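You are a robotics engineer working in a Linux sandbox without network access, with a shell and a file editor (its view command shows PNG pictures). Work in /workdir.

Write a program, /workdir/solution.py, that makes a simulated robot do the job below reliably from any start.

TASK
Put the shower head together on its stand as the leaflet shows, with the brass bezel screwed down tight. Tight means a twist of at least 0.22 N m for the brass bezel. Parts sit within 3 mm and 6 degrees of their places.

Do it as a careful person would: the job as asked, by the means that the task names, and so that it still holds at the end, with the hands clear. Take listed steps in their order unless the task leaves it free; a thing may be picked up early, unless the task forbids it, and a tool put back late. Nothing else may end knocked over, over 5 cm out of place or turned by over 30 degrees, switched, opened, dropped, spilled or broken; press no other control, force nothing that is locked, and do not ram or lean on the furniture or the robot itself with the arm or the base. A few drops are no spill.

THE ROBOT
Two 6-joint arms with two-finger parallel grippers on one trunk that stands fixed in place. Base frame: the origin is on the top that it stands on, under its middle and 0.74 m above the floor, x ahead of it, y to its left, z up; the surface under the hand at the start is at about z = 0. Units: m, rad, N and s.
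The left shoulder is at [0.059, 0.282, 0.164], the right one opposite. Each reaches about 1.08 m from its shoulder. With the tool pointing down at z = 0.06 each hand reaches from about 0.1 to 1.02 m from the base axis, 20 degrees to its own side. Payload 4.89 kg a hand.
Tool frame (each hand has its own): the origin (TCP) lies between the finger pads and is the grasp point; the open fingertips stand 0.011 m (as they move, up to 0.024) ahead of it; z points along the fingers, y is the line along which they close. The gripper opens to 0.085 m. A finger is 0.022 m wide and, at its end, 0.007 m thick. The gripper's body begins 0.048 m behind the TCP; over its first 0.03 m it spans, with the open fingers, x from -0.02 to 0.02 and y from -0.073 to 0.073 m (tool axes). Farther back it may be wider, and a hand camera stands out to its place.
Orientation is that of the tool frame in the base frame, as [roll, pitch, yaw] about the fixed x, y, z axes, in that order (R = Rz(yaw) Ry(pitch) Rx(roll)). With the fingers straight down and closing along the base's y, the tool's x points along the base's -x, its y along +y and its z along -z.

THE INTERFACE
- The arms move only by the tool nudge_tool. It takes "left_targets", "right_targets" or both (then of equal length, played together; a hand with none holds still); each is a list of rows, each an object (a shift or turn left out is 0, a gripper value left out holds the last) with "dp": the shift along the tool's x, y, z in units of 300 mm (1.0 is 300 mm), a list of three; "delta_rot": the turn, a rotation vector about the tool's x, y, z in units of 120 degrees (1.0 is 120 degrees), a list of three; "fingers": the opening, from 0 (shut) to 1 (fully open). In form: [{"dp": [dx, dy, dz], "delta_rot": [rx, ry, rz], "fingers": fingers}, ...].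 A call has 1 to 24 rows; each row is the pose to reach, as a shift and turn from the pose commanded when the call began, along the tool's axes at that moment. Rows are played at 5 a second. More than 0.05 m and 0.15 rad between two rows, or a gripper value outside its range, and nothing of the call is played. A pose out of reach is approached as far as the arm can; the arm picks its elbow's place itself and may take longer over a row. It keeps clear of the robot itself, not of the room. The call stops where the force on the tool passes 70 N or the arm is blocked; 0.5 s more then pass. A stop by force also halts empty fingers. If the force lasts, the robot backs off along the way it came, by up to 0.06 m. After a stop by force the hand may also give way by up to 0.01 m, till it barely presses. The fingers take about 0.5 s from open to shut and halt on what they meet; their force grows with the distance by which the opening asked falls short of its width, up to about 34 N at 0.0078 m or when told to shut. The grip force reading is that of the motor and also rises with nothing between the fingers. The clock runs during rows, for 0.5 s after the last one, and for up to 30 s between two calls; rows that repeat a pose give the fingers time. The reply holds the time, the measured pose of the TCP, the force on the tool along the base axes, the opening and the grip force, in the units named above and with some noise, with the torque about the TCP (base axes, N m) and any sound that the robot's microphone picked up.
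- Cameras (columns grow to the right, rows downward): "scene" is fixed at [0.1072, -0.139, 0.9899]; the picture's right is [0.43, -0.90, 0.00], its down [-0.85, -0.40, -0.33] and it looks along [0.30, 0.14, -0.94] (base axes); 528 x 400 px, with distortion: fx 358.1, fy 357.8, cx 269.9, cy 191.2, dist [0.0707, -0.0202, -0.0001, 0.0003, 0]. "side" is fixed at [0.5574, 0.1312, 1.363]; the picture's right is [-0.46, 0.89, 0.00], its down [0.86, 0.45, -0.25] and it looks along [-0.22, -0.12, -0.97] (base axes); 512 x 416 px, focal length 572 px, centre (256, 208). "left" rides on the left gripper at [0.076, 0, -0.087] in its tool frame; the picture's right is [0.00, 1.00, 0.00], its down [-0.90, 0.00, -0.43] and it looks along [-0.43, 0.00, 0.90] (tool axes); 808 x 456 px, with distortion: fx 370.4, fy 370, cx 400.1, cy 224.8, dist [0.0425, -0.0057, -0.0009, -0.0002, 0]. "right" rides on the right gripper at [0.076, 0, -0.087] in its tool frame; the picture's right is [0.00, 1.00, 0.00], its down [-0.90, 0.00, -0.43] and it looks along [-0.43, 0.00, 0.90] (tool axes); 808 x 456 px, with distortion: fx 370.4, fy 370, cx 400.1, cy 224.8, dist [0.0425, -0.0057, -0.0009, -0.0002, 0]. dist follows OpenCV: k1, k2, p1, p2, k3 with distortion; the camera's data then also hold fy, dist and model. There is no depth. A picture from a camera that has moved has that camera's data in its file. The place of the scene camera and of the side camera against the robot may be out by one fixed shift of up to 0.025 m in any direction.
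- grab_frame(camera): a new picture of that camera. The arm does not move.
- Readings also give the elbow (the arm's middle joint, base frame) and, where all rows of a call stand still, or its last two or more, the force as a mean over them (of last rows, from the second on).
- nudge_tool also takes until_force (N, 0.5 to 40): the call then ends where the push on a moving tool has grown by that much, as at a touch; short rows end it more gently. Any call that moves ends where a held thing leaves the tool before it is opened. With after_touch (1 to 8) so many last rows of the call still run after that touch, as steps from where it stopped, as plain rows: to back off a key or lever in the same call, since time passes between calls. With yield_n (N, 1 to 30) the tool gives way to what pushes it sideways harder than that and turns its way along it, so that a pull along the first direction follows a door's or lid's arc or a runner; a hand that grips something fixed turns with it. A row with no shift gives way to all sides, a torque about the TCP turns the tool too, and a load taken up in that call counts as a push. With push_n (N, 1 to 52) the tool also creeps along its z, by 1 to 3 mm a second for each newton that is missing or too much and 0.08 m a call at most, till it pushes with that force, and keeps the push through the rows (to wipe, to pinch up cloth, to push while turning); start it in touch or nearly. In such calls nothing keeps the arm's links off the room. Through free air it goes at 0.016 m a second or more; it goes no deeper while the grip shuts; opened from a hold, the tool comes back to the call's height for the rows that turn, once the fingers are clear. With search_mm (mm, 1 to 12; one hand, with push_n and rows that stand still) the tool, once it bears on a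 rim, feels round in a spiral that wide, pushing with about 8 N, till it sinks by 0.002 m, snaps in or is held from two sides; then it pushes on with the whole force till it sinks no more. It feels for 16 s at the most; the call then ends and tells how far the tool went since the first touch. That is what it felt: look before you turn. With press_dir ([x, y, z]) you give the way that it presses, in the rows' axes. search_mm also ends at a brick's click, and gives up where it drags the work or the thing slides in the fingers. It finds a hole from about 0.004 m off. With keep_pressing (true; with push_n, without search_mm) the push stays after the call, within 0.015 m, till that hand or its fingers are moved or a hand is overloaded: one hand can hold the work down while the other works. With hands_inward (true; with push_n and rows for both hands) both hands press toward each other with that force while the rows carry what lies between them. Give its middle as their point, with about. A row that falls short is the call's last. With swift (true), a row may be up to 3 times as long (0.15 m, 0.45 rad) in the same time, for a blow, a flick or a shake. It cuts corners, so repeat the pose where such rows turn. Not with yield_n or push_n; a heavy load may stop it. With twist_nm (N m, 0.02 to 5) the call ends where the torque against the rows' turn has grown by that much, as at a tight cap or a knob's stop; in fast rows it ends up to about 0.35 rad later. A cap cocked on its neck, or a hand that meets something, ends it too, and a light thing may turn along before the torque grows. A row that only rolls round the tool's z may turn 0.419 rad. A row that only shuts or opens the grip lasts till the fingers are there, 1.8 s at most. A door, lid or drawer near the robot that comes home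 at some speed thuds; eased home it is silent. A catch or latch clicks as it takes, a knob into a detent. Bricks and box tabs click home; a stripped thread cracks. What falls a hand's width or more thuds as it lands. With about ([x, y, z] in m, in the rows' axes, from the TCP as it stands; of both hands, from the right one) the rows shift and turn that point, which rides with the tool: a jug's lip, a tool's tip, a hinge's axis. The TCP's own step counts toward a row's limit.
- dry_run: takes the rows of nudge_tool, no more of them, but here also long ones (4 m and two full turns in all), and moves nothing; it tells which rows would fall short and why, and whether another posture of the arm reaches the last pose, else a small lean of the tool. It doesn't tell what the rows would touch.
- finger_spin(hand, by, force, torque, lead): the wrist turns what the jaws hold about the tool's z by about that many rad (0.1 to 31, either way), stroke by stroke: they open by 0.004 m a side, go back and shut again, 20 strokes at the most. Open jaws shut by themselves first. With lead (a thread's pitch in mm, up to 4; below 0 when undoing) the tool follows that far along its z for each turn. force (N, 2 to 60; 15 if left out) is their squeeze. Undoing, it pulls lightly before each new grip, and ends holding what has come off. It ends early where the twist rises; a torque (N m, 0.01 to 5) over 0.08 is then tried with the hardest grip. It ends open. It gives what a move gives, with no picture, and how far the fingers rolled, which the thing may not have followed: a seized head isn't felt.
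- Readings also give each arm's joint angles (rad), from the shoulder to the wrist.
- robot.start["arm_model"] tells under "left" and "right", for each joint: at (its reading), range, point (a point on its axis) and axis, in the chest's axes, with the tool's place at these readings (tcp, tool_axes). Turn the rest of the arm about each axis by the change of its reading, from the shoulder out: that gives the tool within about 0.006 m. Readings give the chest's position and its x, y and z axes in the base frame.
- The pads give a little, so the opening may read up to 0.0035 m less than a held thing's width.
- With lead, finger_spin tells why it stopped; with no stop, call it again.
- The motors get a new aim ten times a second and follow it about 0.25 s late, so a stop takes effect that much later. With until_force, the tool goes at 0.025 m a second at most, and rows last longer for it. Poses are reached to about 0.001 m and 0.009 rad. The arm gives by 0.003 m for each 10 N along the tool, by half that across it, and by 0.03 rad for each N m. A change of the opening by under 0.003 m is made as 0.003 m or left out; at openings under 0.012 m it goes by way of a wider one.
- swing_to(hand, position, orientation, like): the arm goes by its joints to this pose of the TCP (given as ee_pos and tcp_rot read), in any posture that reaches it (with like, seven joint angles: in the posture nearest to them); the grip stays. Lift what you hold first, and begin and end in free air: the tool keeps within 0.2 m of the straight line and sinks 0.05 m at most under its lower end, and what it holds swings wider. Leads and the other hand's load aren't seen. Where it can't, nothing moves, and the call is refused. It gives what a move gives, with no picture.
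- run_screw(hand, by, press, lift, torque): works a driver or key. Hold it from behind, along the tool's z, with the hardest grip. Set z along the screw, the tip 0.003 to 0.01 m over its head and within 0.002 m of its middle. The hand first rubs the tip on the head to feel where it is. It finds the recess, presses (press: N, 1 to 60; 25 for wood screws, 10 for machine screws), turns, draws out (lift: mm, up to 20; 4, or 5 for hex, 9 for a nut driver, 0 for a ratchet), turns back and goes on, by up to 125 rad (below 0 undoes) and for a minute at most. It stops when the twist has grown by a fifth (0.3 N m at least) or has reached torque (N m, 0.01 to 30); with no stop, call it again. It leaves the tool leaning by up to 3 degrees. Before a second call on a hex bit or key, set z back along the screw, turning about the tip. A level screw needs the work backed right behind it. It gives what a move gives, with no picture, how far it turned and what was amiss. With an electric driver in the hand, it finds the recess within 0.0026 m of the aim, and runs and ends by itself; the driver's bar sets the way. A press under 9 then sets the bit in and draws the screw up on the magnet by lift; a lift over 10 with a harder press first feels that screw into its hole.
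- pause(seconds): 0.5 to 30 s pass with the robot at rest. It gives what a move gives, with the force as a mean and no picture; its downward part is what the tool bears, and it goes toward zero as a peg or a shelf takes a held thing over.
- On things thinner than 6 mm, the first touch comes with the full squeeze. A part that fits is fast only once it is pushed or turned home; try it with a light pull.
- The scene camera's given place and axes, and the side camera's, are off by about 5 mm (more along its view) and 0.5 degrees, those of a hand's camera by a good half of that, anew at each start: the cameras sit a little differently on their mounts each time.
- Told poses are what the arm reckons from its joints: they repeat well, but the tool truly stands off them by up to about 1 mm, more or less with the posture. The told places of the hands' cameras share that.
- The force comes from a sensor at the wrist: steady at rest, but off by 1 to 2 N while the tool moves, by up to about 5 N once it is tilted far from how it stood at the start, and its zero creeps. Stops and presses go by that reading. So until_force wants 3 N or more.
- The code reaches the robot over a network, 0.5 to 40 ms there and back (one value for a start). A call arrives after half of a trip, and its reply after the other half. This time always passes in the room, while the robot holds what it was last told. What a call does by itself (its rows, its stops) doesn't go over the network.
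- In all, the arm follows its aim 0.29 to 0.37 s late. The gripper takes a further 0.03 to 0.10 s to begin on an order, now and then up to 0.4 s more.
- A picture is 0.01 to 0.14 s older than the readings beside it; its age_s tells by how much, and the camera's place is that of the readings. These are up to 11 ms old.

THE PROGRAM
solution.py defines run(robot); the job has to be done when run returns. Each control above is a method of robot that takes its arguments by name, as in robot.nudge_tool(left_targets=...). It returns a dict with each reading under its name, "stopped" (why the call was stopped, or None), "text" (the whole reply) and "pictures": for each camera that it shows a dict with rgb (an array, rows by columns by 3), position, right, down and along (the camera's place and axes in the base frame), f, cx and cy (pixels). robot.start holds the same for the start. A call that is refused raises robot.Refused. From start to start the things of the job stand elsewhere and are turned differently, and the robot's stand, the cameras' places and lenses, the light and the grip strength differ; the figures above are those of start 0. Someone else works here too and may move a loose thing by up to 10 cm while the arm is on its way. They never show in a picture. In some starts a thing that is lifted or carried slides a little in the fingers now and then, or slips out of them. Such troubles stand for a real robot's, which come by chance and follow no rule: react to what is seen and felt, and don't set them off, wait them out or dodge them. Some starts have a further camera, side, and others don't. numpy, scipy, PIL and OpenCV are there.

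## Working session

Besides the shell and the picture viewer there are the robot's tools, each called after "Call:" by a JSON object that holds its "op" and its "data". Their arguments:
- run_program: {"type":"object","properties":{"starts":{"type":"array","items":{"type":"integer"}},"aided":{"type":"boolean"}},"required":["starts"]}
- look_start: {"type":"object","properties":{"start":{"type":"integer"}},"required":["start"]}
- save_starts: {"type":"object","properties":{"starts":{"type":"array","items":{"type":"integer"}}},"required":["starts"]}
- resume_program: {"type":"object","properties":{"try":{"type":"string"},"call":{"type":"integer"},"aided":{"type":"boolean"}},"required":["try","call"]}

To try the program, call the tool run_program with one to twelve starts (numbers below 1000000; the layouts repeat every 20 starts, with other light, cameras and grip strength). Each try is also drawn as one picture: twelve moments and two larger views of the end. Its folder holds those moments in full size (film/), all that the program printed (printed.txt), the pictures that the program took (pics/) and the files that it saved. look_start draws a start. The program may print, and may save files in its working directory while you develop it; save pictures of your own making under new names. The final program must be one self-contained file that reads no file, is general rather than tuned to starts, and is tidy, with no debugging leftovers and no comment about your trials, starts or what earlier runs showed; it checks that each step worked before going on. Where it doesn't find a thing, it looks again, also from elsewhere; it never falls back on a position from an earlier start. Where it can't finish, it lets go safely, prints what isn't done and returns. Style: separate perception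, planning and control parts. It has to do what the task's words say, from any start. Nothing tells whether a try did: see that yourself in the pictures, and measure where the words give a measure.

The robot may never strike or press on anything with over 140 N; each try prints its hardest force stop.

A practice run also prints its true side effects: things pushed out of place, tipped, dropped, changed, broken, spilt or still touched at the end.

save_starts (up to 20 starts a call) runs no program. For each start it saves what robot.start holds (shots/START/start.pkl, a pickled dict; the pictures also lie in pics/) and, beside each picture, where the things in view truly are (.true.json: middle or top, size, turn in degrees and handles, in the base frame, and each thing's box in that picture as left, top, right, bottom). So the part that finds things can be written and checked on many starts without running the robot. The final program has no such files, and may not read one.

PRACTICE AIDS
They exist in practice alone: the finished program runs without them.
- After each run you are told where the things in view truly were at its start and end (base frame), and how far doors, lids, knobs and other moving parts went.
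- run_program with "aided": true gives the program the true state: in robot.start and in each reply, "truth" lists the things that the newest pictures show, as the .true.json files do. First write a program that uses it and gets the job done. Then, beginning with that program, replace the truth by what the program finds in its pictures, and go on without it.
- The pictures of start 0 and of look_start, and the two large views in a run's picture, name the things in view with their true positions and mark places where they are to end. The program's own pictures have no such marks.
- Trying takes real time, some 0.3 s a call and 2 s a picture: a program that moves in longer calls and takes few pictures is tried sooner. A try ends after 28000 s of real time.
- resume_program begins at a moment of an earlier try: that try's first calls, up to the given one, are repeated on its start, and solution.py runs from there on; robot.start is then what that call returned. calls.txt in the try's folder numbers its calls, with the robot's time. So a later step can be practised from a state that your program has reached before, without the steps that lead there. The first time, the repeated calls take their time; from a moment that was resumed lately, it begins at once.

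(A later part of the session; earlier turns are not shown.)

```bash
cd /workdir; wc -l src/*.py; cat src/a_head.py src/b_perception.py
```

```text
  100 src/a_head.py
  398 src/b_perception.py
  224 src/c_planning.py
  521 src/d_control.py
 1243 total
"""Assemble the shower head on its stand: filter, swirl insert, nozzle plate, ring, bezel.

The file has four parts: the geometry of the things, perception (edge models fitted to
pictures of the hand cameras), planning (which hand, which attitude, which way) and control.
Units are m, rad, N and N m; places are in the base frame.
"""
from dataclasses import dataclass

import cv2
import numpy as np
from scipy.ndimage import maximum_filter
from scipy.optimize import least_squares
from scipy.spatial.transform import Rotation

# ======================================================================================
# Geometry
# ======================================================================================

MM = 0.001
UP = np.array([0.0, 0.0, 1.0])
FINGERS_DOWN = np.diag([-1.0, 1.0, -1.0])
MAT_Z, PLATE_TOP, RIM_TOP, HEAD_TOP = 10 * MM, 27.5 * MM, 114 * MM, 127 * MM
PLATE_HALF, HEAD_RADIUS = 70 * MM, 31 * MM
HOLDER_SEAT, BOSS_TOP, BOSS_RADIUS = 9 * MM, 11 * MM, 23.5 * MM     # the ring lies round the holder's boss
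THREAD_RISE = 2 * MM / (2 * np.pi)                                  # for each rad
TIGHT_Z = 106 * MM                                                  # the bezel's foot, when it is home


@dataclass(frozen=True)
class Shape:
    """A round thing, in mm above the middle of its foot."""
    name: str
    circles: tuple            # edges: (radius, height, offset to the outline of a round wall)
    solids: tuple             # tubes: (inner radius, outer radius, bottom, top)
    square: tuple = None      # a square edge: (half its side, height)
    channels: tuple = (1.0, 1.0, 1.0)   # weights of L, a and b in which its edges show

    @property
    def radius(self):
        return max(solid[1] for solid in self.solids) * MM

    @property
    def height(self):
        return max(solid[3] for solid in self.solids) * MM


STAND = Shape('stand', ((24.1, 21.6, 0), (30.2, 89.4, 0), (25.6, 104.1, 0)),
              ((0, 12, 23, 62), (0, 20, 62, 75), (22.4, 30, 80, 91), (23, 25.6, 91, 104)), (70, 16.1))
STAND_FOOT = Shape('foot of the stand', STAND.circles[:1], STAND.solids + ((0, 30, 91, 117),), STAND.square)
FILTER = Shape('filter screen', ((22, 3.8, 0), (19.2, 4, 0), (6.2, 15.8, 0)),
               ((0, 22, 0, 4), (0, 6.1, 4, 17)))
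SWIRL = Shape('swirl insert', ((22, 1.7, 0), (10, 15.4, 0), (6.6, 14.8, 0)),
              ((6.5, 22, 0, 2), (6.5, 10, 2, 16)))
NOZZLE = Shape('nozzle plate', ((25.8, 6.1, 0), (21, 14.1, 0), (21.2, 6.6, 0)),
               ((0, 25.5, 3, 6.5), (0, 21, 6.5, 15)))
RING = Shape('sealing ring', ((28.15, 2.2, 1.7), (28.15, 2.2, -1.7)), ((26.3, 29.7, 0, 3.8),),
             channels=(0.0, 1.0, 0.0))
HOLDER = Shape('holder of the ring', ((23.5, 11, 0),), ((0, 28, 0, 9), (0, 23.5, 9, 11)))
BEZEL = Shape('brass bezel', ((29.8, 12, 0), (28.2, 15, 0), (21.7, 14.9, 0)),
              ((26, 30, 0, 13), (21.8, 28.1, 12, 15)))


def turn(vector):
    return Rotation.from_rotvec(vector).as_matrix()


def unit(vectors):
    return vectors / np.maximum(np.linalg.norm(vectors, axis=-1, keepdims=True), 1e-12)


def tilt_of(axis):
    """The level rotation vector that takes the vertical to this axis."""
    pivot = np.cross(UP, axis)[:2]
    return unit(pivot) * np.arctan2(np.linalg.norm(pivot), axis[2])


def pose_at(place, tilt=(0.0, 0.0), yaw=0.0):
    """A thing's pose: the middle of its foot, its tilt and its yaw, as six numbers."""
    return np.array([*place, *tilt, yaw], float)


def axes_of(poses):
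    """The rotation matrix of one pose, or those of many."""
    return turn(poses[..., 3:] * [1, 1, 0]) @ turn(poses[..., 3:] * UP)


def placed(points, poses):
    """Points of a thing in the base frame, for one pose or many."""
    return points @ np.swapaxes(axes_of(poses), -1, -2) + poses[..., None, :3]


def tip_ahead(opening):
    """How far the fingertips stand ahead of the TCP; they swing on a link."""
    return np.sqrt(0.0575 ** 2 - (opening / 2 - 0.0055) ** 2) - 0.033


def box_corners(xs, ys, zs):
    return np.array([(x, y, z) for x in xs for y in ys for z in zs])


# ======================================================================================
# Perception
# ======================================================================================

LOOSE_SPREAD = (0.004, 0.004, 0.004, 0.13, 0.13, 0)
FALLEN_SPREAD = (0.005, 0.005, 0.005, 0.25, 0.25, 0)
HELD_SPREAD = (0.002, 0.002, 0.002, 0.05, 0.05, 0)
SEATED_SPREAD = (0.002, 0.002, 0.005, 0.08, 0.08, 0)
STAND_SPREAD = (0.004, 0.004, 0, 0, 0, 0.04)


class View:
    """A picture of a hand camera, with the correction of the camera's mount."""

    def __init__(self, picture, tcp, axes, opening, mount):
        self.mount = mount
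        self.lens = [picture[key] for key in ('f', 'fy', 'cx', 'cy', 'dist')]
        self.origin = np.array(picture['position'])
        left, _, right = np.linalg.svd(np.array([picture[k] for k in ('right', 'down', 'along')]).T)
        self.axes = left @ right
        self.rgb = np.asarray(picture['rgb'], np.float32) / 255
        self.lab = cv2.GaussianBlur(cv2.cvtColor(self.rgb, cv2.COLOR_RGB2Lab), (0, 0), 0.8)
        red, green, blue = cv2.split(np.log(cv2.GaussianBlur(self.rgb, (0, 0), 0.6) + 0.02))
        self.tint = np.dstack([green, red - green, blue - green])
        self.free = self._past_fingers(tcp, axes, opening)

    def _past_fingers(self, tcp, axes, opening):
        """The mask of the pixels that the hand's own fingers leave free."""
        free = np.zeros(self.rgb.shape[:2], np.uint8)
        free[3:-3, 3:-3] = 1
        inner, tip = opening / 2, tip_ahead(opening)
        pad = box_corners((-0.012, 0.012), (inner, inner + 0.008), (tip, tip - 0.038))
        link = np.vstack([box_corners((-0.012, 0.012), (inner + 0.004, inner + 0.016), (tip - 0.018,)),
                          box_corners((-0.02, 0.016), (inner, 0.075), (-0.035, -0.05))])
        for solid in (pad, link):
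            for side in (1, -1):
                corners = self.project(tcp + (solid * [1, side, 1]) @ axes.T)
                cv2.fillConvexPoly(free, cv2.convexHull(np.round(corners).astype(np.int32)), 0)
        return cv2.erode(free, np.ones((3, 3), np.uint8))

    def project(self, points, mount=None):
        mount = self.mount if mount is None else mount
        fx, fy, cx, cy, (k1, k2, p1, p2, k3) = self.lens
        seen = ((points - self.origin) @ self.axes - mount[:3]) @ turn(mount[3:])
        depth = np.maximum(seen[..., 2], 0.01)
        x, y = seen[..., 0] / depth, seen[..., 1] / depth
        r2 = np.minimum(x * x + y * y, 3.0)
        radial = 1 + r2 * (k1 + r2 * (k2 + r2 * k3))
        return np.stack([fx * (x * radial + 2 * p1 * x * y + p2 * (r2 + 2 * x * x)) + cx,
                         fy * (y * radial + 2 * p2 * x * y + p1 * (r2 + 2 * y * y)) + cy], -1)

    def sees(self, points):
        return sample(self.free, self.project(points)) > 0

    def normals(self, points, tangents, mount=None):
        """The pixels of edge points, and the directions across the edge there."""
        pixels = self.project(points, mount)
        along = unit(self.project(points + 0.1 * MM * tangents, mount) - pixels)
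        return pixels, along[..., ::-1] * [1, -1]


def sample(image, pixels):
    """The picture's values at these pixels; zero outside it."""
    flat = pixels.reshape(-1, 2).astype(np.float32)
    rows = np.vstack([flat, np.zeros((1024 - len(flat) % 1024, 2), np.float32)]).reshape(-1, 1024, 2)
    values = cv2.remap(image, rows, None, cv2.INTER_LINEAR).reshape(-1, *image.shape[2:])
    return values[:len(flat)].reshape(pixels.shape[:-1] + image.shape[2:])


def edge_field(image, valid, blur):
    """Per pixel, the doubled angle of the colour gradient as a vector; a clear edge has length 1."""
    smooth = cv2.GaussianBlur(image, (0, 0), blur)
    gx, gy = cv2.Sobel(smooth, cv2.CV_32F, 1, 0), cv2.Sobel(smooth, cv2.CV_32F, 0, 1)
    power = (gx * gx + gy * gy).sum(-1)
    scale = valid / (power + 12 * np.median(power[valid > 0]) + 1e-6)
    return np.dstack([(gx * gx - gy * gy).sum(-1) * scale, (2 * gx * gy).sum(-1) * scale]).astype(np.float32)


def hidden(points, eye, shape, pose):
    """Which of the points the shape at this pose hides from the eye."""
    axes = axes_of(pose)
    points, eye = (points - pose[:3]) @ axes / MM, (eye - pose[:3]) @ axes / MM
    slope = (eye - points)[:, :2] / np.maximum(eye[2] - points[:, 2:], 1.0)
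    covered = np.zeros(len(points), bool)
    for inner, outer, bottom, top in shape.solids:
        for height in np.linspace(bottom, top, 6):
            rise = height - points[:, 2]
            radius = np.linalg.norm(points[:, :2] + slope * rise[:, None], axis=1)
            covered |= (rise > 1.8) & (radius > inner - 0.3) & (radius < outer + 0.3)
    return covered


def edges_of(shape, eye):
    """Points and tangents along the shape's edges, in its own frame, as seen from the eye."""
    points, tangents = [], []
    for radius, height, wall in shape.circles:
        angle = np.linspace(0, 2 * np.pi, int(20 + 2.5 * radius), endpoint=False)
        outward = np.stack([np.cos(angle), np.sin(angle), 0 * angle], 1)
        line, along = (radius * outward + height * UP) * MM, np.cross(UP, outward)
        points.append(line + wall * MM * unit(np.cross(along, eye - line)))
        tangents.append(along)
    if shape.square:
        half, height = shape.square
        side = np.array([(half, y, height) for y in np.linspace(-0.9, 0.9, 36) * half]) * MM
        for quarter in (turn(k * np.pi / 2 * UP) for k in range(4)):
            points.append(side @ quarter.T)
            tangents.append(np.tile(quarter[:, 1], (len(side), 1)))
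    return np.vstack(points), np.vstack(tangents)


def visible_edges(view, shape, pose, others=()):
    """Those edges that neither the shape, the other things nor the fingers hide."""
    points, tangents = edges_of(shape, (view.origin - pose[:3]) @ axes_of(pose))
    world = placed(points, pose)
    keep = view.sees(world)
    for thing in ((shape, pose), *others):
        keep &= ~hidden(world, view.origin, *thing)
    return points[keep], tangents[keep]


def edge_agreement(view, field, edges, poses):
    """For each pose, how well the edges run along edges of the picture (1 at best)."""
    points, tangents = edges
    pixels, across = view.normals(placed(points, poses), tangents @ np.swapaxes(axes_of(poses), -1, -2))
    found = sample(field, pixels)
    nx, ny = across[..., 0], across[..., 1]
    return (found[..., 0] * (nx * nx - ny * ny) + found[..., 1] * 2 * nx * ny).sum(-1) / max(len(points), 20)


def search_pose(views, shape, guess, spread, others=()):
    """The pose near the guess that agrees best with the pictures, by a shrinking random search."""
    rng = np.random.default_rng(0)
    fields = [edge_field(view.lab * np.float32(shape.channels), view.free, 1.0) for view in views]
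    elite, best = None, guess
    for count in (2500, 600, 600, 600, 600):
        if elite is None:
            poses = guess + spread * rng.standard_normal((count, 6))
        else:
            a, b, c = elite[rng.integers(len(elite), size=(3, count))]
            poses = a + 0.5 * (b - c) + 0.05 * spread * rng.standard_normal((count, 6))
        poses[0] = best
        score = np.mean([edge_agreement(view, field, visible_edges(view, shape, best, others), poses)
                         for view, field in zip(views, fields)], 0)
        score -= 0.004 * (((poses - guess) / np.maximum(spread, 1e-9)) ** 2).sum(1)
        elite = poses[np.argsort(-score)[:20]]
        best = elite[0]
    return best


def match_edges(view, shape, pose, reach, others=()):
    """For the visible edge points, the nearest clear edge of the picture within reach (pixels)."""
    points, tangents = visible_edges(view, shape, pose, others)
    pixels, across = view.normals(placed(points, pose), tangents @ axes_of(pose).T)
    steps = np.arange(-reach - 1, reach + 1.01, 0.5)
    colours = sample(view.lab, pixels[:, None] + steps[:, None] * across[:, None]) * shape.channels
    slope = np.linalg.norm(colours[:, 2:] - colours[:, :-2], axis=2)
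    before, middle, after, steps = slope[:, :-2], slope[:, 1:-1], slope[:, 2:], steps[2:-2]
    merit = ((middle >= before) & (middle > after)) * np.sqrt(middle) * np.exp(-(steps / reach) ** 2)
    pick = (np.arange(len(points)), merit.argmax(1))
    bend = np.minimum(before[pick] - 2 * middle[pick] + after[pick], -1e-6)
    offset = steps[pick[1]] + 0.25 * (before[pick] - after[pick]) / bend
    found = merit[pick] > 0.7
    return points[found], (pixels + offset[:, None] * across)[found], across[found]


def adjust(views, matches, guess, spread, start, mount_spread=np.zeros(6)):
    """The pose and the camera's mount that lay the edge points on their matches."""
    prior, scale = np.r_[guess, views[0].mount], np.r_[spread, mount_spread]
    loose = scale > 0

    def values(z):
        full = prior.copy()
        full[loose] += z * scale[loose]
        return full[:6], full[6:]

    def misses(z):
        pose, mount = values(z)
        gaps = [((view.project(placed(points, pose), mount) - pixels) * across).sum(1)
                for view, (points, pixels, across) in zip(views, matches)]
        gaps = np.concatenate(gaps) / 0.6
        return np.r_[np.sign(gaps) * np.sqrt(np.log1p(gaps ** 2)), z]

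    first = (np.r_[start, views[0].mount] - prior)[loose] / scale[loose]
    return values(least_squares(misses, first, max_nfev=40).x)


@dataclass
class Sighting:
    pose: np.ndarray
    quality: float


def sighting_at(views, shape, pose, others=()):
    """This pose, with how well the shape's edges there agree with the pictures."""
    fields = [edge_field(view.lab * np.float32(shape.channels), view.free, 0.6) for view in views]
    quality = np.mean([edge_agreement(view, field, visible_edges(view, shape, pose, others), pose)
                       for view, field in zip(views, fields)])
    return Sighting(pose, float(quality))


def measure(views, shape, guess, spread, others=()):
    """Fit the shape to the pictures; spread tells how far each number of the guess may be out."""
    spread = np.asarray(spread, float)
    pose = search_pose(views, shape, guess, spread, others)
    for reach in (2.5, 1.5):
        matches = [match_edges(view, shape, pose, reach, others) for view in views]
        pose, _ = adjust(views, matches, guess, spread, pose)
    return sighting_at(views, shape, pose, others)


def fit_mount(views, stand, mount):
    """From these guesses, a sighting of the stand and the camera's mount that suit all the pictures."""
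    for view in views:
        view.mount = mount
    poses = [measure([view], STAND, stand, (0.004, 0.004, 0.003, 0, 0, 0.02)).pose for view in views]
    matches = [match_edges(view, STAND, pose, 2.0) for view, pose in zip(views, poses)]
    spread, mount_spread = np.array([0.01, 0.01, 0.0005, 0, 0, 0.05]), np.repeat([0.003, 0.005], 3)
    pose = stand
    for _ in range(3):
        pose, mount = adjust(views, matches, stand, spread, pose, mount_spread)
        for view in views:
            view.mount = mount
        matches = [match_edges(view, STAND, pose, 1.5) for view in views]
    return sighting_at(views, STAND, pose), mount


def calibrate(views, stand):
    """The stand's pose and the camera's mount, from pictures taken all round the stand.

    The stand's edges lie close together, so the fit is begun with the camera at several depths.
    """
    fits = [fit_mount(views, stand, np.array([0, 0, depth, 0, 0, 0])) for depth in (-0.007, 0.0, 0.007)]
    seen, mount = max(fits, key=lambda fit: fit[0].quality)
    return seen.pose, mount


def ramp(value, low, high):
    return np.clip((value - low) / (high - low), 0.0, 1.0)


def likeness(view, shape, pose, others=()):
    """How well the colours at this pose suit the shape, from 0 to 1."""
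    angle = np.linspace(0, 2 * np.pi, 72, endpoint=False)
    outward = np.stack([np.cos(angle), np.sin(angle), 0 * angle], 1)

    def band(radius, height):
        points = placed((radius * outward + height * UP) * MM, pose)
        keep = view.sees(points)
        for thing in ((shape, pose), *others):
            keep &= ~hidden(points, view.origin, *thing)
        return sample(view.tint, view.project(points[keep])) if keep.sum() >= 8 else np.full((1, 3), np.nan)

    def tint(radius, height):
        return np.median(band(radius, height), 0)

    def ripple(radius, height, count):
        """How strongly the light goes up and down so many times round a circle, wherever it is centred."""
        centres = box_corners(np.arange(-4, 5), np.arange(-4, 5), (height,))[:, None]
        light = sample(view.tint, view.project(placed((radius * outward + centres) * MM, pose)))[..., 0]
        spectrum = np.abs(np.fft.rfft(light)) * 2 / len(angle)
        return spectrum[:, count] - spectrum[:, [count - 3, count - 2, count + 2, count + 3]].mean(1)

    def grey(colour):
        """Bare metal and grey plastic take on some of the warm or cool colour around them."""
        warmth, stain = colour @ [0, 0.55, -0.83], colour @ [0, 0.83, 0.55]
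        return ramp(abs(warmth - 0.02), 0.3, 0.19) * ramp(abs(stain), 0.2, 0.12)

    if shape is STAND:
        score = ramp(-tint(20, 21)[2], 0.1, 0.3) * grey(tint(55, 17) - [0, -0.06, 0.07])
    elif shape is RING:
        score = ramp(tint(28, 3) @ [0, 1, 0.5], 0.08, 0.2)
    elif shape is SWIRL:
        _, red, blue = tint(16, 3)
        score = ramp(blue, 0.17, 0.28) * ramp(blue - red, 0.25, 0.45)
    elif shape is BEZEL:
        top, hole = tint(25, 15), tint(10, 15)
        score = np.maximum(ramp(hole[2] - top[2], 0.1, 0.3), ramp(top[0] - hole[0], 0.3, 0.6))
    elif shape is NOZZLE:
        score = ramp(np.max(ripple(11, 15, 12) + ripple(16.5, 15, 18)), 0.015, 0.06) * grey(tint(13, 15))
    else:
        score = ramp(tint(3, 16)[0] - tint(30, 0)[0], -0.1, 0.3) * grey(tint(13, 4))
    return float(np.nan_to_num(score))


def table_grid(x_limits, y_limits, step, height):
    x, y = np.meshgrid(np.arange(*x_limits, step), np.arange(*y_limits, step), indexing='ij')
    return np.stack([x, y, np.full_like(x, height)], -1)


def find_mat(views):
    """The limits in x and in y of the teal mat with its wooden border, or None."""
    grid = table_grid((0.05, 0.8), (-0.7, 0.7), 4 * MM, MAT_Z)
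    teal = np.zeros(grid.shape[:2], np.uint8)
    for view in views:
        _, red, blue = cv2.split(sample(cv2.blur(view.tint, (5, 5)), view.project(grid)))
        teal |= view.sees(grid) & (red < -0.04) & (blue - red > 0.08) & (blue - red < 0.5)
    count, labels, stats, _ = cv2.connectedComponentsWithStats(cv2.morphologyEx(teal, cv2.MORPH_OPEN, np.ones((5, 5))))
    if count < 2 or stats[1:, cv2.CC_STAT_AREA].max() < 3000:
        return None
    mat = labels == 1 + stats[1:, cv2.CC_STAT_AREA].argmax()
    rows, columns = mat.sum(1), mat.sum(0)
    xs, ys = grid[rows > 0.35 * rows.max(), 0, 0], grid[0, columns > 0.35 * columns.max(), 1]
    return (xs[0] - 6 * MM, xs[-1] + 6 * MM), (ys[0] - 6 * MM, ys[-1] + 6 * MM)


def spot(view, shape, grid, others=()):
    """The places of the grid that look most like the shape, the best first."""
    inside = view.sees(grid + shape.height / 2 * UP)
    if inside.sum() < 16:
        return []
    field = edge_field(view.lab * np.float32(shape.channels), view.free, 1.0)
    points, tangents = (part[::5] for part in edges_of(shape, UP))
    yaws = np.radians(np.arange(-40, 50, 10)) if shape.square else [0.0]
    scores = np.zeros((len(yaws), *inside.shape))
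    for score, yaw in zip(scores, yaws):
        poses = np.c_[grid[inside], np.tile([0, 0, yaw], (inside.sum(), 1))]
        score[inside] = np.concatenate([edge_agreement(view, field, (points, tangents), chunk)
                                        for chunk in np.array_split(poses, 16)])
    best = scores.max(0)
    peaks = np.argwhere((best == maximum_filter(best, 7)) & (best > 0.12))
    found = []
    for i, j in sorted(peaks, key=lambda peak: -best[tuple(peak)])[:25]:
        pose = pose_at(grid[i, j], yaw=yaws[scores[:, i, j].argmax()])
        agreement = edge_agreement(view, field, visible_edges(view, shape, pose, others), pose)
        found.append(Sighting(pose, min(agreement, best[i, j] + 0.2) * likeness(view, shape, pose, others)))
    return sorted(found, key=lambda sighting: -sighting.quality)


def grid_step(view):
    """About two pixels on the table."""
    return max(0.005 * view.origin[2], 1.2 * MM)


def find_stand(views, x_limits, y_limits):
    """The stand's rough pose on the mat, or None."""
    found = [sighting for view in views
             for sighting in spot(view, STAND, table_grid(x_limits, y_limits, grid_step(view), MAT_Z))[:1]]
    best = max(found, key=lambda sighting: sighting.quality, default=None)
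    return best.pose if best and best.quality > 0.2 else None


def find_parts(views, shapes, layout, mistakes=()):
    """The rough poses of those shapes that the pictures show; no two share a place.

    mistakes holds the (shape, pose) pairs that a closer look did not bear out.
    """
    x_limits = (0.08, layout.x_limits[1] + 0.03)
    y_limits = (layout.y_limits[0] - 0.15, layout.y_limits[1] + 0.15)
    sightings = []
    for view in views:
        grid = layout.resting(table_grid(x_limits, y_limits, grid_step(view), 0.0))
        for shape in shapes:
            perch = HOLDER_SEAT * UP * (shape is RING)
            sightings += [(sighting, shape) for sighting in
                          spot(view, shape, grid + perch, [(STAND, layout.stand)])[:4]]
    found = {}
    for sighting, shape in sorted(sightings, key=lambda entry: -entry[0].quality):
        barred = [layout.stand, *found.values(), *(pose for other, pose in mistakes if other is shape)]
        free = all(np.linalg.norm(sighting.pose[:2] - pose[:2]) > 0.03 for pose in barred)
        if sighting.quality > (0.3 if shape is NOZZLE else 0.5) and shape not in found and free:
            found[shape] = sighting.pose
    return found


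def recognise(view, shape, guess, others):
    """The exact pose of a loose thing from close by, or None if it is not near the guess."""
    def judged(start, spread):
        seen = measure([view], shape, start, spread, others)
        return Sighting(seen.pose, seen.quality * (0.6 + 0.4 * likeness(view, shape, seen.pose, others)))

    best = judged(guess, LOOSE_SPREAD)
    if best.quality < 0.7:
        ray = unit(view.origin - guess[:3])
        starts = [pose_at(guess[:3] + rise * ray, guess[3:5]) for rise in (-0.012, 0.0, 0.012)]
        best = max([best, *(judged(start, FALLEN_SPREAD) for start in starts)], key=lambda seen: seen.quality)
    return best.pose if best.quality > 0.56 else None


def find_on_stand(views, shape, stand, seat_z):
    """The height of the foot of the ring or the bezel on the stand, or None if it is not there."""
    others = [(STAND, stand)] + [(NOZZLE, pose_at((*stand[:2], RIM_TOP - 3 * MM)))] * (shape is RING)
    for z, spread in ((seat_z, SEATED_SPREAD), (RIM_TOP + 0.004, LOOSE_SPREAD), (HEAD_TOP, FALLEN_SPREAD)):
        seen = measure(views, shape, pose_at((*stand[:2], z)), spread, others)
        suits = max(likeness(view, shape, seen.pose, others) for view in views)
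        if seen.quality * suits > 0.6 and seen.pose[2] > RIM_TOP - 0.015:
            return seen.pose[2]
    return None


def ring_shows(view, stand):
    """Whether a red line runs along under the near side of the tight bezel."""
    angle = np.arctan2(*(view.origin - stand[:3])[1::-1]) + np.linspace(-0.9, 0.9, 40)
    arc = stand[:3] * [1, 1, 0] + RING.radius * np.stack([np.cos(angle), np.sin(angle), 0 * angle], 1)
    heights = TIGHT_Z + np.arange(-8, 5, 0.5) * MM
    redness = sample(view.tint, view.project(arc + heights[:, None, None] * UP)) @ [0, 1, 0.5]
    return np.median(redness.max(0)) > 0.16
```

```bash
cd /workdir; cat src/c_planning.py
```

```text
# ======================================================================================
# Planning
# ======================================================================================

FULLY_OPEN = 0.085
TRAVEL_Z = 0.18          # the TCP passes over everything on the mat at this height
LOOK_BACK = 0.048        # the last look at a part is taken from this far above its grip
RING_LEAN = np.radians(35)
CAMERA_PLACE = np.array([0.076, 0.0, -0.087])     # in the tool frame


@dataclass(frozen=True)
class Part:
    shape: Shape
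    width: float          # the opening of a good grip
    grip_height: float    # of the fingertips above the part's foot
    seat_z: float         # of the foot, when the part has been put on
    release_z: float      # with its foot lower than this, it may be let go
    leeway: float = 1.8 * MM      # by how much it may be found above its seat


PARTS = (Part(FILTER, 0.0121, 7 * MM, 0.0960, 0.1000),
         Part(SWIRL, 0.0201, 9.5 * MM, 0.0997, 0.1040),
         Part(NOZZLE, 0.0420, 7.5 * MM, 0.1110, 0.1128),
         Part(RING, 0.0053, 0.0, 0.1020, 0.130, leeway=3 * MM),
         Part(BEZEL, 0.0590, 5.5 * MM, 0.1120, 0.1165, leeway=2.5 * MM))


def attitude(yaw=0.0, tilt=(0.0, 0.0)):
    return axes_of(pose_at((0, 0, 0), tilt, yaw)) @ FINGERS_DOWN


def yaw_and_tilt(axes):
    tilt = tilt_of(-axes[:, 2])
    level = turn([*-tilt, 0]) @ axes @ FINGERS_DOWN
    return np.arctan2(level[1, 0], level[0, 0]), tilt


def between(start, end, step, turn_step=0.14):
    """Tool poses on the straight way from start to end; the yaw never passes the wrist's stop."""
    (yaw0, tilt0), (yaw1, tilt1) = yaw_and_tilt(start[1]), yaw_and_tilt(end[1])
    shift, swing = end[0] - start[0], abs(yaw1 - yaw0) + np.linalg.norm(tilt1 - tilt0)
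    count = max(1, int(np.ceil(max(np.linalg.norm(shift) / step, swing / turn_step))))
    return [(start[0] + k * shift, attitude(yaw0 + k * (yaw1 - yaw0), tilt0 + k * (tilt1 - tilt0)))
            for k in np.arange(1, count + 1) / count]


def raised(tool, by):
    return tool[0] + by * UP, tool[1]


def backed(tool, by):
    return tool[0] - by * tool[1][:, 2], tool[1]


def at_travel_height(tool):
    return raised(tool, max(TRAVEL_Z - tool[0][2], 0.0))


def over(place, z, yaw):
    """The tool upright above this place, with the TCP at this height."""
    return np.array([*place[:2], z]), attitude(yaw)


@dataclass(frozen=True)
class Hold:
    """How a part sits in a hand: its foot and its axis in the tool frame."""
    foot: np.ndarray
    axis: np.ndarray

    @classmethod
    def of(cls, pose, tool):
        tcp, axes = tool
        return cls((pose[:3] - tcp) @ axes, axes_of(pose)[:, 2] @ axes)

    def pose(self, tool):
        """Where the part is when the tool stands so."""
        tcp, axes = tool
        return pose_at(tcp + axes @ self.foot, tilt_of(axes @ self.axis))

    def tool(self, pose, yaw):
        """Where the tool has to stand for the part to have this pose."""
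        axes = attitude(yaw, pose[3:5]) @ turn([*tilt_of(-self.axis), 0]).T
        return pose[:3] - axes @ self.foot, axes


@dataclass(frozen=True)
class Grasp:
    """A way to take a part: from above, or leaning over the edge of the ring's holder."""
    yaw: float
    opening: float
    side: int = 0         # for the ring: toward which end of the tool's y its gripped wall lies
    leaning: bool = False

    def tool(self, part, pose):
        """Where the tool stands when it grips the part that has this pose."""
        if self.leaning:
            return leaning_hold(self.side, 2 * MM, self.opening).tool(pose, self.yaw)
        foot = np.array([0, -self.side * 27 * MM, tip_ahead(part.width) + part.grip_height])
        return Hold(foot, -UP).tool(pose, self.yaw)


def leaning_hold(side, height, opening):
    """The hand leans out over a round thing, its inner pad's edge at the boss's radius and this height."""
    up = np.array([0, -side * np.sin(RING_LEAN), -np.cos(RING_LEAN)])
    out = np.array([0, side * np.cos(RING_LEAN), -np.sin(RING_LEAN)])
    edge = np.array([0, -side * opening / 2, tip_ahead(opening)])
    return Hold(edge - BOSS_RADIUS * out - height * up, up)


def hand_hull(opening):
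    """Points on the surface of the fingers, the gripper and its camera, in the tool frame."""
    inner, tip = opening / 2, tip_ahead(opening)
    boxes = [((-0.011, 0.011), (inner, inner + 0.007), (tip, tip - 0.02)),
             ((-0.014, 0.014), (inner, inner + 0.018), (tip - 0.02, tip - 0.035)),
             ((-0.02, 0.02), (0, min(inner + 0.036, 0.073)), (tip - 0.035, -0.048)),
             ((-0.02, 0.02), (0, 0.073), (-0.048, -0.078)),
             ((-0.06, 0.045), (0, 0.045), (-0.078, -0.2)),
             ((0.045, 0.1), (0, 0.04), (-0.072, -0.115))]
    half = np.vstack([box_corners(*(np.linspace(a, b, 2 + int(abs(b - a) / 0.011)) for a, b in box))
                      for box in boxes])
    return np.vstack([half, half * [1, -1, 1]])


@dataclass
class Layout:
    """What is known of the table: the mat's limits, the stand, the loose things, the ring's holder."""
    x_limits: tuple
    y_limits: tuple
    stand: np.ndarray
    loose: dict
    holder: np.ndarray = None

    def past_plate(self, points):
        """How far these points lie outside the stand's foot plate, seen from above."""
        return np.abs(((points - self.stand[:3]) @ axes_of(self.stand))[..., :2]).max(-1) - PLATE_HALF

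    def resting(self, points):
        """These points, set down on the table, the mat or the stand's foot plate."""
        x, y = points[..., 0], points[..., 1]
        on_mat = (np.clip(x, *self.x_limits) == x) & (np.clip(y, *self.y_limits) == y)
        return np.stack([x, y, np.where(self.past_plate(points) < 0, PLATE_TOP, MAT_Z * on_mat)], -1)

    def on_holder(self, ring):
        """Whether the ring lies level at the height of its holder's seat."""
        return abs(ring[2] - MAT_Z - HOLDER_SEAT) < 3.5 * MM and np.linalg.norm(ring[3:5]) < 0.07

    def clearance(self, tool, opening, target):
        """The least distance from the hand to the stand, the leaflet and the things but the target."""
        points = tool[0] + hand_hull(opening) @ tool[1].T
        x, z = points[:, 0], points[:, 2]

        def beside(distance, top):
            return np.maximum(distance, z - top).min()

        def off_axis(pose):
            return np.linalg.norm(points[:, :2] - pose[:2], axis=1)

        things = {**self.loose, HOLDER: self.holder}
        gaps = [beside(self.past_plate(points), PLATE_TOP),
                beside(off_axis(self.stand) - HEAD_RADIUS, HEAD_TOP),
                beside(0.5 * (self.x_limits[1] + 0.03 + 0.36 * z - x), 0.27)]
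        gaps += [beside(off_axis(pose) - shape.radius, pose[2] + shape.height)
                 for shape, pose in things.items() if shape not in target and pose is not None]
        return min(gaps)

    def sides_for(self, place):
        """The hands, the one on this place's side of the stand first."""
        return ('left', 'right') if place[1] > self.stand[1] / 2 else ('right', 'left')

    def way_out(self, shape, pose):
        """The shift that takes a thing out from under the stand's head."""
        away = (pose[:3] - self.stand[:3]) * [1, 1, 0]
        return unit(away) * max(shape.radius + HEAD_RADIUS + 0.004 - np.linalg.norm(away), 0.0)


def grasps_for(layout, part, pose):
    """The ways to take the part: the ring with a leaning hand on its holder, else by its upper half."""
    yaws = np.radians(np.arange(-135, 136, 15))
    if part.shape is not RING:
        return [Grasp(yaw, part.width + 0.012) for yaw in yaws]
    if layout.on_holder(pose):
        return [Grasp(yaw, 0.009, side, leaning=True) for yaw in yaws for side in (1, -1)]
    return [Grasp(yaw, 0.012, side) for yaw in yaws for side in (1, -1)
            if side * attitude(yaw, pose[3:5])[2, 1] > -0.05]


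def ranked_grasps(layout, part, pose, doubt=0.0):
    """The grasps that may keep the hand off everything, if the pose is out by doubt at most.

    The roomiest and plainest with a clear view come first.
    """
    options, outline = [], placed(edges_of(part.shape, UP)[0], pose)
    for grasp in grasps_for(layout, part, pose):
        grip = grasp.tool(part, pose)
        target = (RING, HOLDER) if grasp.leaning else (part.shape,)
        room = min(layout.clearance(backed(grip, 3 * MM * abs(grasp.side)), grasp.opening, target) + doubt,
                   layout.clearance(raised(grip, LOOK_BACK), FULLY_OPEN, target))
        if room > 0:
            eye = grip[0] + LOOK_BACK * UP + grip[1] @ CAMERA_PLACE
            unseen = hidden(outline, eye, STAND, layout.stand).mean()
            options.append((min(room, 0.012) - 0.001 * abs(grasp.yaw) + 0.3 * grip[0][2] - 0.03 * unseen, grasp))
    return [grasp for _, grasp in sorted(options, key=lambda option: -option[0])]


def carry_way(grip, hold, stand, place_yaw):
    """The tool's poses from above the part, by its grip, to its place on the stand."""
    put = hold.tool(pose_at((*stand[:2], 0.105)), place_yaw)
    return [at_travel_height(grip), grip, at_travel_height(grip), at_travel_height(put), put]


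def survey_poses(side):
    """Places with the whole mat in the camera's view. The first is out of the other hand's way."""
    sign = 1 if side == 'left' else -1
    return [(np.array([x, sign * y, z]), attitude(tilt=(0, 0.11)))
            for x, y, z in ((0.275, 0.33, 0.52), (0.3, 0.2, 0.45), (0.33, 0.42, 0.55))]


def lookouts(layout):
    """Further places from which to look for a thing, which between them see round the stand."""
    x, y = np.mean(layout.x_limits), np.mean(layout.y_limits)
    return [over((x + dx, y + dy), 0.3, 0.0) for dy in (0.13, -0.13, 0.36, -0.36) for dx in (-0.08, 0.04)]
```

```bash
cd /workdir; cat src/d_control.py
```

```text
# ======================================================================================
# Control
# ======================================================================================

class Setback(Exception):
    """A step did not work out and may be tried again."""


class Hand:
    """One arm with its gripper and its camera."""

    def __init__(self, robot, side):
        self.robot, self.side = robot, side
        self.readings = dict(robot.start)
        self.mount = np.zeros(6)
        self.stand = None         # the stand's pose as this arm reckons it

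    def read(self, name):
        return np.array(self.readings[f'{self.side}_{name}'])

    @property
    def tool(self):
        return self.read('ee_pos'), Rotation.from_euler('xyz', self.read('tcp_rot')).as_matrix()

    @property
    def opening(self):
        return float(self.read('opening'))

    @property
    def yaw(self):
        return yaw_and_tilt(self.tool[1])[0]

    @property
    def roll_room(self):
        """How far the wrist can still roll, forward and back, with the yaw short of half a turn."""
        return np.clip(self.readings[f"{self.side} joints allow a turn about the tool's z of"],
                       self.yaw - 3.1, self.yaw + 3.1)

    @property
    def twist(self):
        """The torque with which a thing under the hand resists being screwed down."""
        return float(self.read('wrist_torque')[2])

    def holds(self, part):
        return abs(self.opening - part.width) < 0.003 and self.read('gripper_force') > 4

    def check_grip(self, part):
        if not self.holds(part):
            raise Setback('the fingers do not hold it')

    def look(self):
        picture = self.robot.grab_frame(camera=self.side)['pictures'][self.side]
        return View(picture, *self.tool, self.opening, self.mount)

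    def rows_to(self, poses):
        tcp, axes = self.tool
        return [{'dp': ((place - tcp) @ axes / 0.3).tolist(),
                 'delta_rot': (Rotation.from_matrix(axes.T @ turned).as_rotvec() / np.radians(120)).tolist()}
                for place, turned in poses]

    def can_follow(self, poses):
        path = [step for start, end in zip([self.tool, *poses], poses) for step in between(start, end, 1.0, 1.5)]
        try:
            reply = self.robot.dry_run(**{f'{self.side}_targets': self.rows_to(path)})
        except self.robot.Refused:
            return False
        return not reply.get(f'{self.side} hand would fall short')

    def play(self, rows, **options):
        """Play the rows; tells why they were stopped, or None."""
        try:
            self.readings.update(self.robot.nudge_tool(**{f'{self.side}_targets': rows}, **options))
        except self.robot.Refused as refusal:
            raise Setback(f'the {self.side} arm refused a move: {refusal}') from refusal
        return self.readings['stopped']

    def feel(self, tool, force=None, step=0.004, **options):
        """Go straight toward this pose; tells why the hand stopped before it, or None."""
        if force:
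            options['until_force'] = force
        for _ in range(6):
            path = between(self.tool, tool, step)
            stopped = self.play(self.rows_to(path[:24]), **options)
            if stopped or len(path) <= 24:
                break
        return stopped

    def move(self, tool, step=0.046, force=None):
        stopped = self.feel(tool, force, step)
        if stopped or np.linalg.norm(self.tool[0] - tool[0]) > 0.006:
            raise Setback(f'the {self.side} hand did not get through: {stopped or "out of reach"}')

    def shift(self, by, force=None, step=0.002):
        """Shift by this vector; with a force, tells whether something was touched on the way."""
        tcp, axes = self.tool
        return self.feel((tcp + by, axes), force, step) is not None

    def settle(self, tool):
        """Correct the small error that a move leaves."""
        for _ in range(5):
            tcp, axes = self.tool
            miss, twist = (tcp - tool[0]) @ axes, Rotation.from_matrix(axes.T @ tool[1]).as_rotvec()
            if np.linalg.norm(miss * [1, 1, 0.3]) < 0.45 * MM and np.linalg.norm(twist[:2]) < 0.008:
                break
            self.move((tcp + 0.7 * (tool[0] - tcp), tool[1]))

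    def rise(self):
        if self.tool[0][2] < TRAVEL_Z - 0.01:
            self.move(at_travel_height(self.tool))

    def travel(self, tool):
        """Go to this pose, over the top of everything unless it is close by."""
        tcp, axes = self.tool
        if np.linalg.norm((tcp - tool[0])[:2]) > 0.015 or np.abs(axes - tool[1]).max() > 0.15:
            self.rise()
            if tool[0][2] < TRAVEL_Z - 0.03:
                self.move(at_travel_height(tool))
        self.move(tool)

    def park(self):
        parking = survey_poses(self.side)[0]
        if np.linalg.norm(self.tool[0] - parking[0]) > 0.01:
            self.travel(parking)

    def grip(self, opening):
        return self.play([{'fingers': float(np.clip(opening / FULLY_OPEN, 0, 1))}])

    def roll(self, angle, step=0.41, **options):
        """Roll about the tool's z; tells how far the wrist went."""
        before = self.read('joint angles')[6]
        count = int(np.clip(np.ceil(abs(angle) / step), 1, 24))
        angle = np.clip(angle, -count * step, count * step)
        self.play([{'delta_rot': [0, 0, float(angle * k / count / np.radians(120))]} for k in range(1, count + 1)],
                  **options)
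        return self.read('joint angles')[6] - before


class Job:
    """The steps of the leaflet, each with its check."""

    STEPS_PER_PART = 12
    GOAL_TWIST = 0.35       # well over the 0.22 N m asked for, too little to turn the stand

    def __init__(self, robot):
        self.hands = {side: Hand(robot, side) for side in ('left', 'right')}
        self.hand = None          # the one at work; the other one is parked
        self.layout = None
        self.mistakes = []        # sightings that a closer look did not bear out
        self.left_to_do = list(PARTS)

    def use(self, side):
        for hand in self.hands.values():
            if hand.side != side:
                hand.park()
        self.hand = self.hands[side]
        return self.hand

    # ---- finding things

    def survey(self):
        """Lift the hands over the leaflet, and look from new places until mat and stand are seen."""
        for hand in self.hands.values():
            hand.move(raised(hand.tool, max(0.42 - hand.tool[0][2], 0)))
        views = []
        for poses in zip(*map(survey_poses, self.hands)):
            for hand, pose in zip(self.hands.values(), poses):
                hand.travel(pose)
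                views.append(hand.look())
            limits = find_mat(views)
            stand = find_stand(views, *limits) if limits else None
            if stand is not None:
                return Layout(*limits, stand, {})
        raise Setback('the stand is nowhere to be seen')

    def views_round(self, stand, degrees):
        """Pictures of the stand from just above it, with the hand at these yaws."""
        views = []
        for yaw in np.radians(degrees):
            self.hand.travel(over(stand, TRAVEL_Z - 0.009, yaw))
            views.append(self.hand.look())
        return views

    def begin(self):
        """Find the stand, and measure it with each hand; that also checks the cameras' mounts."""
        self.layout = self.survey()
        for side in self.hands:
            hand = self.use(side)
            hand.stand, hand.mount = calibrate(self.views_round(self.layout.stand, (-80, 0, 80)), self.layout.stand)
            self.layout.stand = hand.stand

    def check_stand(self):
        """Look at the stand from two sides and follow it if it has been shifted; tells the pictures."""
        hand, guess = self.hand, self.hand.stand
        for _ in range(3):
            views = self.views_round(guess, (60, -60))
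            seen = measure(views, STAND_FOOT, guess, STAND_SPREAD)
            if seen.quality > 0.4:
                break
            guess = self.survey().stand
            self.use(hand.side)
        else:
            raise Setback('the stand is not clearly seen')
        shift = seen.pose - hand.stand
        if np.linalg.norm(shift[:2]) > 0.8 * MM:
            for other in self.hands.values():
                other.stand = other.stand + shift
            self.layout.stand = hand.stand
        return views

    def search(self, part):
        """The rough pose of the part; the places of the other loose parts are noted on the way."""
        shapes = [other.shape for other in self.left_to_do]
        for hand in self.hands.values():
            hand.park()
        views = [hand.look() for hand in self.hands.values()]
        loose = self.layout.loose = find_parts(views, shapes, self.layout, self.mistakes)
        for lookout in lookouts(self.layout):
            if part.shape in loose:
                break
            hand = self.use(self.layout.sides_for(lookout[0])[0])
            if hand.can_follow([lookout]):
                hand.travel(lookout)
                loose.update(find_parts([hand.look()], shapes, self.layout, self.mistakes))
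        if part.shape not in loose:
            self.mistakes.clear()
            raise Setback('it is nowhere to be seen')
        return loose[part.shape]

    # ---- taking a part

    def choose_grasp(self, part, pose, doubt):
        """Pick the hand; tells its grasp, and the yaw with which it can put the part on."""
        grasps = ranked_grasps(self.layout, part, pose) or ranked_grasps(self.layout, part, pose, doubt)
        for side in self.layout.sides_for(pose):
            hand = self.use(side)
            up = [at_travel_height(hand.tool)]
            for grasp in grasps:
                grip = grasp.tool(part, pose)
                yaws = sorted({grasp.yaw, 0.0, 0.8, -0.8, 1.6, -1.6}, key=lambda yaw: abs(yaw - grasp.yaw))
                ways = [up + carry_way(grip, Hold.of(pose, grip), hand.stand, yaw) for yaw in yaws]
                if hand.can_follow(ways[0][:4]):
                    for yaw, way in zip(yaws, ways):
                        if hand.can_follow(way):
                            return grasp, yaw
        raise Setback('no hand can get at it')

    def approach(self, part, pose):
        """Look at the part from above its grip until it stays put and the grasp suits it."""
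        for doubt in (0.012, 0, 0, 0):
            grasp, place_yaw = self.choose_grasp(part, pose, doubt)
            self.hand.travel(raised(grasp.tool(part, pose), LOOK_BACK))
            view = self.hand.look()
            seen = recognise(view, part.shape, pose, [(STAND, self.hand.stand)])
            if seen is None:
                self.mistakes.append((part.shape, pose))
                raise Setback('it is no longer where it was seen')
            if np.linalg.norm(seen[3:5]) < 0.04:
                seen[3:5] = 0
            change, pose = seen - pose, seen
            steady = np.linalg.norm(change[:3]) < 0.006 and np.linalg.norm(change[3:5]) < 0.09
            if steady and grasp in ranked_grasps(self.layout, part, pose):
                return pose, view, grasp, place_yaw
        raise Setback('its place is not clear')

    def take(self, part, pose, view, grasp):
        """Grip the part; tells how it should sit in the hand."""
        hand, grip = self.hand, grasp.tool(part, pose)
        hand.grip(grasp.opening)
        if grasp.leaning:
            pose = self.straddle_ring(pose, view, grasp)
        elif part.shape is RING:
            hand.move(backed(grip, 0.008), step=0.02)
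            hand.settle(backed(grip, 0.008))
            hand.feel(backed(grip, -0.003), force=3, step=0.7 * MM)
        else:
            hand.move(backed(grip, 0.022))
            hand.move(grip, step=0.004, force=6)
        hand.grip(part.width - 0.008)
        hand.check_grip(part)
        return Hold.of(pose, hand.tool)

    def straddle_ring(self, ring, view, grasp):
        """Feel the inner finger onto the holder's boss and slide it to the boss's edge.

        Tells where the ring will be once the fingers have shut on its wall.
        """
        hand = self.hand
        guess = pose_at((*ring[:2], MAT_Z))
        holder = self.layout.holder = measure([view], HOLDER, guess, (0.0015, 0.0015, 0.0002, 0, 0, 0)).pose
        edge, axes = leaning_hold(grasp.side, BOSS_TOP, hand.opening).tool(holder, grasp.yaw)
        lengthwise, across, along = (axes * [1, grasp.side, 1]).T
        out, offset = unit(across * [1, 1, 0]), ring[:3] - holder[:3]
        edge += (offset @ lengthwise) * lengthwise
        start = edge + (0.4 * (offset @ out) - 1.5 * MM) * across - 8 * MM * along, axes
        hand.move(start, step=0.02)
        hand.settle(start)
        if not hand.shift(15 * MM * along, force=3, step=0.63 * MM):
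            raise Setback('the finger did not meet the holder')
        edge += along * (hand.tool[0] - edge)[2] / along[2] - 0.3 * MM * across
        hand.move((edge - 0.6 * MM * along, axes), step=MM)
        hand.move((edge + 0.6 * MM * along, axes), step=MM)
        return pose_at(holder[:3] + (offset @ lengthwise) * lengthwise + 2 * MM * out + HOLDER_SEAT * UP)

    # ---- putting a part on

    def carry(self, part, hold, yaw):
        """Bring the part over the stand; tells how it sits in the hand there."""
        hand = self.hand
        hand.move(at_travel_height(hand.tool), step=0.03)
        hand.move(hold.tool(pose_at((*hand.stand[:2], 0.15)), yaw), step=0.03)
        hand.check_grip(part)
        view = hand.look()
        seen = measure([view], part.shape, hold.pose(hand.tool), HELD_SPREAD)
        if seen.quality < 0.6:
            wider = measure([view], part.shape, hold.pose(hand.tool), LOOSE_SPREAD)
            seen = wider if wider.quality > seen.quality + 0.1 else seen
        if seen.quality < 0.35:
            raise Setback('it is not to be seen in the hand')
        if measure([view], STAND, hand.stand, STAND_SPREAD, [(part.shape, seen.pose)]).quality < 0.3:
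            raise Setback('the stand is no longer under it')
        return Hold.of(seen.pose, hand.tool)

    def lower(self, part, hold, yaw):
        """Lower the part on the stand's axis until it rests; tells the height of its foot."""
        hand, light = self.hand, part.shape is RING
        entry_z = 0.133 if part.shape in (RING, BEZEL) else 0.122
        above = hold.tool(pose_at((*hand.stand[:2], entry_z)), yaw)
        hand.move(above, step=0.01)
        hand.settle(above)
        hand.shift((part.seat_z - entry_z - 0.004) * UP, force=3 if light else 4, step=MM if light else 2 * MM)
        hand.check_grip(part)
        return hold.pose(hand.tool)[2]

    def release(self, part):
        self.hand.shift(MM * UP)
        self.hand.grip(part.width + 0.007)
        self.hand.shift(0.035 * UP, step=0.01)

    def set_down(self, part, hold, yaw):
        """Lower the part until it is on its seat, or well round or in the head, and let it go."""
        for allowance in (0, 1.5 * MM, 3 * MM):
            hold = self.carry(part, hold, yaw)
            if self.lower(part, hold, yaw) < part.release_z + allowance:
                return self.release(part)
        raise Setback('it does not go down to its seat')

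    def fetch(self, part):
        """Take the part from the table to the stand; if it will not go on, lay it down again."""
        pose, view, grasp, place_yaw = self.approach(part, self.search(part))
        hold, hand = self.take(part, pose, view, grasp), self.hand
        clear = hand.tool[0] + 0.008 * UP + self.layout.way_out(part.shape, pose), hand.tool[1]
        try:
            hand.move(clear, step=0.003)
            self.set_down(part, hold, place_yaw)
        except Setback:
            if hand.holds(part):
                hand.travel(raised(clear, 0.015))
                hand.shift(-0.025 * UP, force=4)
                self.release(part)
            raise

    # ---- on the stand

    def height_on_stand(self, part):
        """The height of the part's foot on the stand, or None if it is not there.

        The outer parts are measured in a picture, the inner ones by a touch on their top.
        """
        hand, views = self.hand, self.check_stand()
        if part.shape in (RING, BEZEL):
            return find_on_stand(views, part.shape, hand.stand, part.seat_z)
        top = part.seat_z + part.shape.height + tip_ahead(0)
        hand.travel(over(hand.stand, top + 0.025, hand.yaw))
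        hand.grip(0)
        touched = hand.shift((top - 0.004 - hand.tool[0][2]) * UP, force=4, step=1.3 * MM)
        above_seat = hand.tool[0][2] - top
        hand.shift(0.03 * UP, step=0.01)
        hand.grip(FULLY_OPEN)
        lowest = -1.5 * MM if part.shape is SWIRL else -3 * MM      # the filter's stem ends just under the swirl's top
        return part.seat_z + above_seat if touched and above_seat > lowest else None

    def centre(self, part):
        """Shut the fingers loosely round a part that lies askew on the stand, from several sides."""
        hand, width = self.hand, 2 * part.shape.radius + MM
        tips = part.seat_z + 0.004 if part.shape is RING else RIM_TOP + 0.002
        for yaw in np.radians((-45, 45, 0)):
            around = over(hand.stand, tips + tip_ahead(width), yaw)
            hand.travel(raised(around, 0.025))
            hand.move(around, step=0.004, force=6)
            hand.grip(width)
            hand.grip(FULLY_OPEN)

    def press_ring(self, seat_z):
        """Press the ring past the nozzle plate's flange with the fingertips, at one place after another."""
        hand, width = self.hand, 2 * NOZZLE.radius + 3 * MM
        for yaw in np.radians((90, 45, 0, -45)):
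            above = over(hand.stand, HEAD_TOP + 0.003 + tip_ahead(width), yaw)
            hand.travel(raised(above, 0.01))
            hand.grip(width)
            hand.move(above)
            hand.settle(above)
            hand.shift((seat_z + RING.height - HEAD_TOP - 0.003) * UP, force=6, step=1.1 * MM)

    def regrip_bezel(self, z, squeeze):
        """Let go of the bezel, whose foot is at this height, roll back and grip it again."""
        hand, bezel = self.hand, PARTS[-1]
        hand.grip(bezel.width + 0.01)
        hand.roll(hand.roll_room[1] + 0.2)
        hand.settle(over(hand.stand, z + bezel.grip_height + tip_ahead(bezel.width), hand.yaw))
        hand.grip(bezel.width - squeeze)
        hand.check_grip(bezel)

    def grip_flats(self):
        """Grip the nearly tight bezel hard where it is narrowest; across its corners the pads slip early."""
        hand, bezel = self.hand, PARTS[-1]
        self.regrip_bezel(TIGHT_Z, squeeze=0.008)
        for _ in range(3):
            if hand.opening > bezel.width:
                hand.grip(bezel.width + 0.01)
                hand.roll(0.14)
                hand.grip(bezel.width - 0.008)

    def screw_down(self, z):
        """Turn the bezel down from this height, in long strokes as far as it surely runs free, and tighten it."""
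        hand, bezel = self.hand, PARTS[-1]
        counted = z > bezel.seat_z - MM       # from the top of the thread, the turns tell its height
        z, doubt = (bezel.seat_z, 0.2 * MM) if counted else (z, 1.5 * MM)
        around = over(hand.stand, z + bezel.grip_height + tip_ahead(bezel.width), hand.yaw)
        hand.travel(raised(around, 0.02))
        hand.move(around, step=0.004, force=6)
        while (free := (z - TIGHT_Z - doubt) / THREAD_RISE) > 0.1:
            if not hand.holds(bezel) or hand.roll_room[0] < 1.3:
                self.regrip_bezel(z, squeeze=0.004)
            z -= THREAD_RISE * hand.roll(min(hand.roll_room[0] - 0.1, free), push_n=4, twist_nm=0.3)
            if hand.readings['stopped']:
                counted = False
                break
        self.tighten((z - TIGHT_Z) / THREAD_RISE if counted else 0.0, 2 * doubt / THREAD_RISE + 2 * np.pi)

    def tighten(self, free, most):
        """Turn the bezel by the free angle and on in steps, by most at the most; let go as soon as it is tight."""
        hand, bezel, step = self.hand, PARTS[-1], 0.2
        self.grip_flats()
        for angle in [free + step] + [step] * int(most / step):
            if not hand.holds(bezel) or hand.roll_room[0] < angle + 0.1:
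                self.regrip_bezel(TIGHT_Z, squeeze=0.008)
            hand.roll(angle)
            twist = hand.twist
            if twist > self.GOAL_TWIST:
                hand.grip(bezel.width + 0.01)
                hand.shift(0.035 * UP, step=0.01)
                return print(f'The bezel took a twist of {twist:.2f} N m.')
        raise Setback('it does not get tight')

    # ---- the whole job

    def let_go(self):
        """Open the working hand and take it up out of the way."""
        if self.hand and self.hand.opening < FULLY_OPEN - 0.003:
            self.hand.grip(self.hand.opening + 0.008)
            self.hand.rise()
            self.hand.grip(FULLY_OPEN)

    def inspect(self, part):
        """Get the hand clear, and tell the height of the part's foot on the stand, or None."""
        for _ in range(3):
            try:
                self.let_go()
                return self.height_on_stand(part)
            except Setback as setback:
                print(f'Checking the {part.shape.name}: {setback}')
        raise Setback(f'the {part.shape.name} could not be checked')

    def fit(self, part):
        """Do what the part's state calls for and check it, until the part is in its place."""
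        z, loose = None, part.shape is BEZEL
        home_z = TIGHT_Z if loose else part.seat_z
        for _ in range(self.STEPS_PER_PART):
            try:
                if z is None:
                    self.fetch(part)
                elif z > part.seat_z + part.leeway:
                    self.centre(part)
                    if part.shape is RING:
                        self.press_ring(part.seat_z)
                else:
                    self.screw_down(z)
                    loose = False
            except Setback as setback:
                print(f'{part.shape.name}: {setback}')
            z = self.inspect(part)
            if z is not None and z < home_z + part.leeway and not loose:
                return
        raise Setback(f'the {part.shape.name} could not be fitted')

    def check_seal(self):
        """Make sure that the ring still lies under the tight bezel."""
        if not all(ring_shows(view, self.hand.stand) for view in self.check_stand()):
            self.left_to_do += [part for part in PARTS if part.shape is RING]
            raise Setback('the ring has been squeezed out from under the bezel')

    def withdraw(self):
        for step in (self.let_go, *(hand.park for hand in self.hands.values())):
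            try:
                step()
            except Setback as setback:
                print(setback)


def run(robot):
    job = Job(robot)
    try:
        job.begin()
        while job.left_to_do:
            job.fit(job.left_to_do[0])
            print(f'The {job.left_to_do.pop(0).shape.name} is in its place.')
        job.check_seal()
    except Setback as setback:
        print(f'Stopped: {setback}. Not done:', ', '.join(part.shape.name for part in job.left_to_do))
    finally:
        job.withdraw()
```

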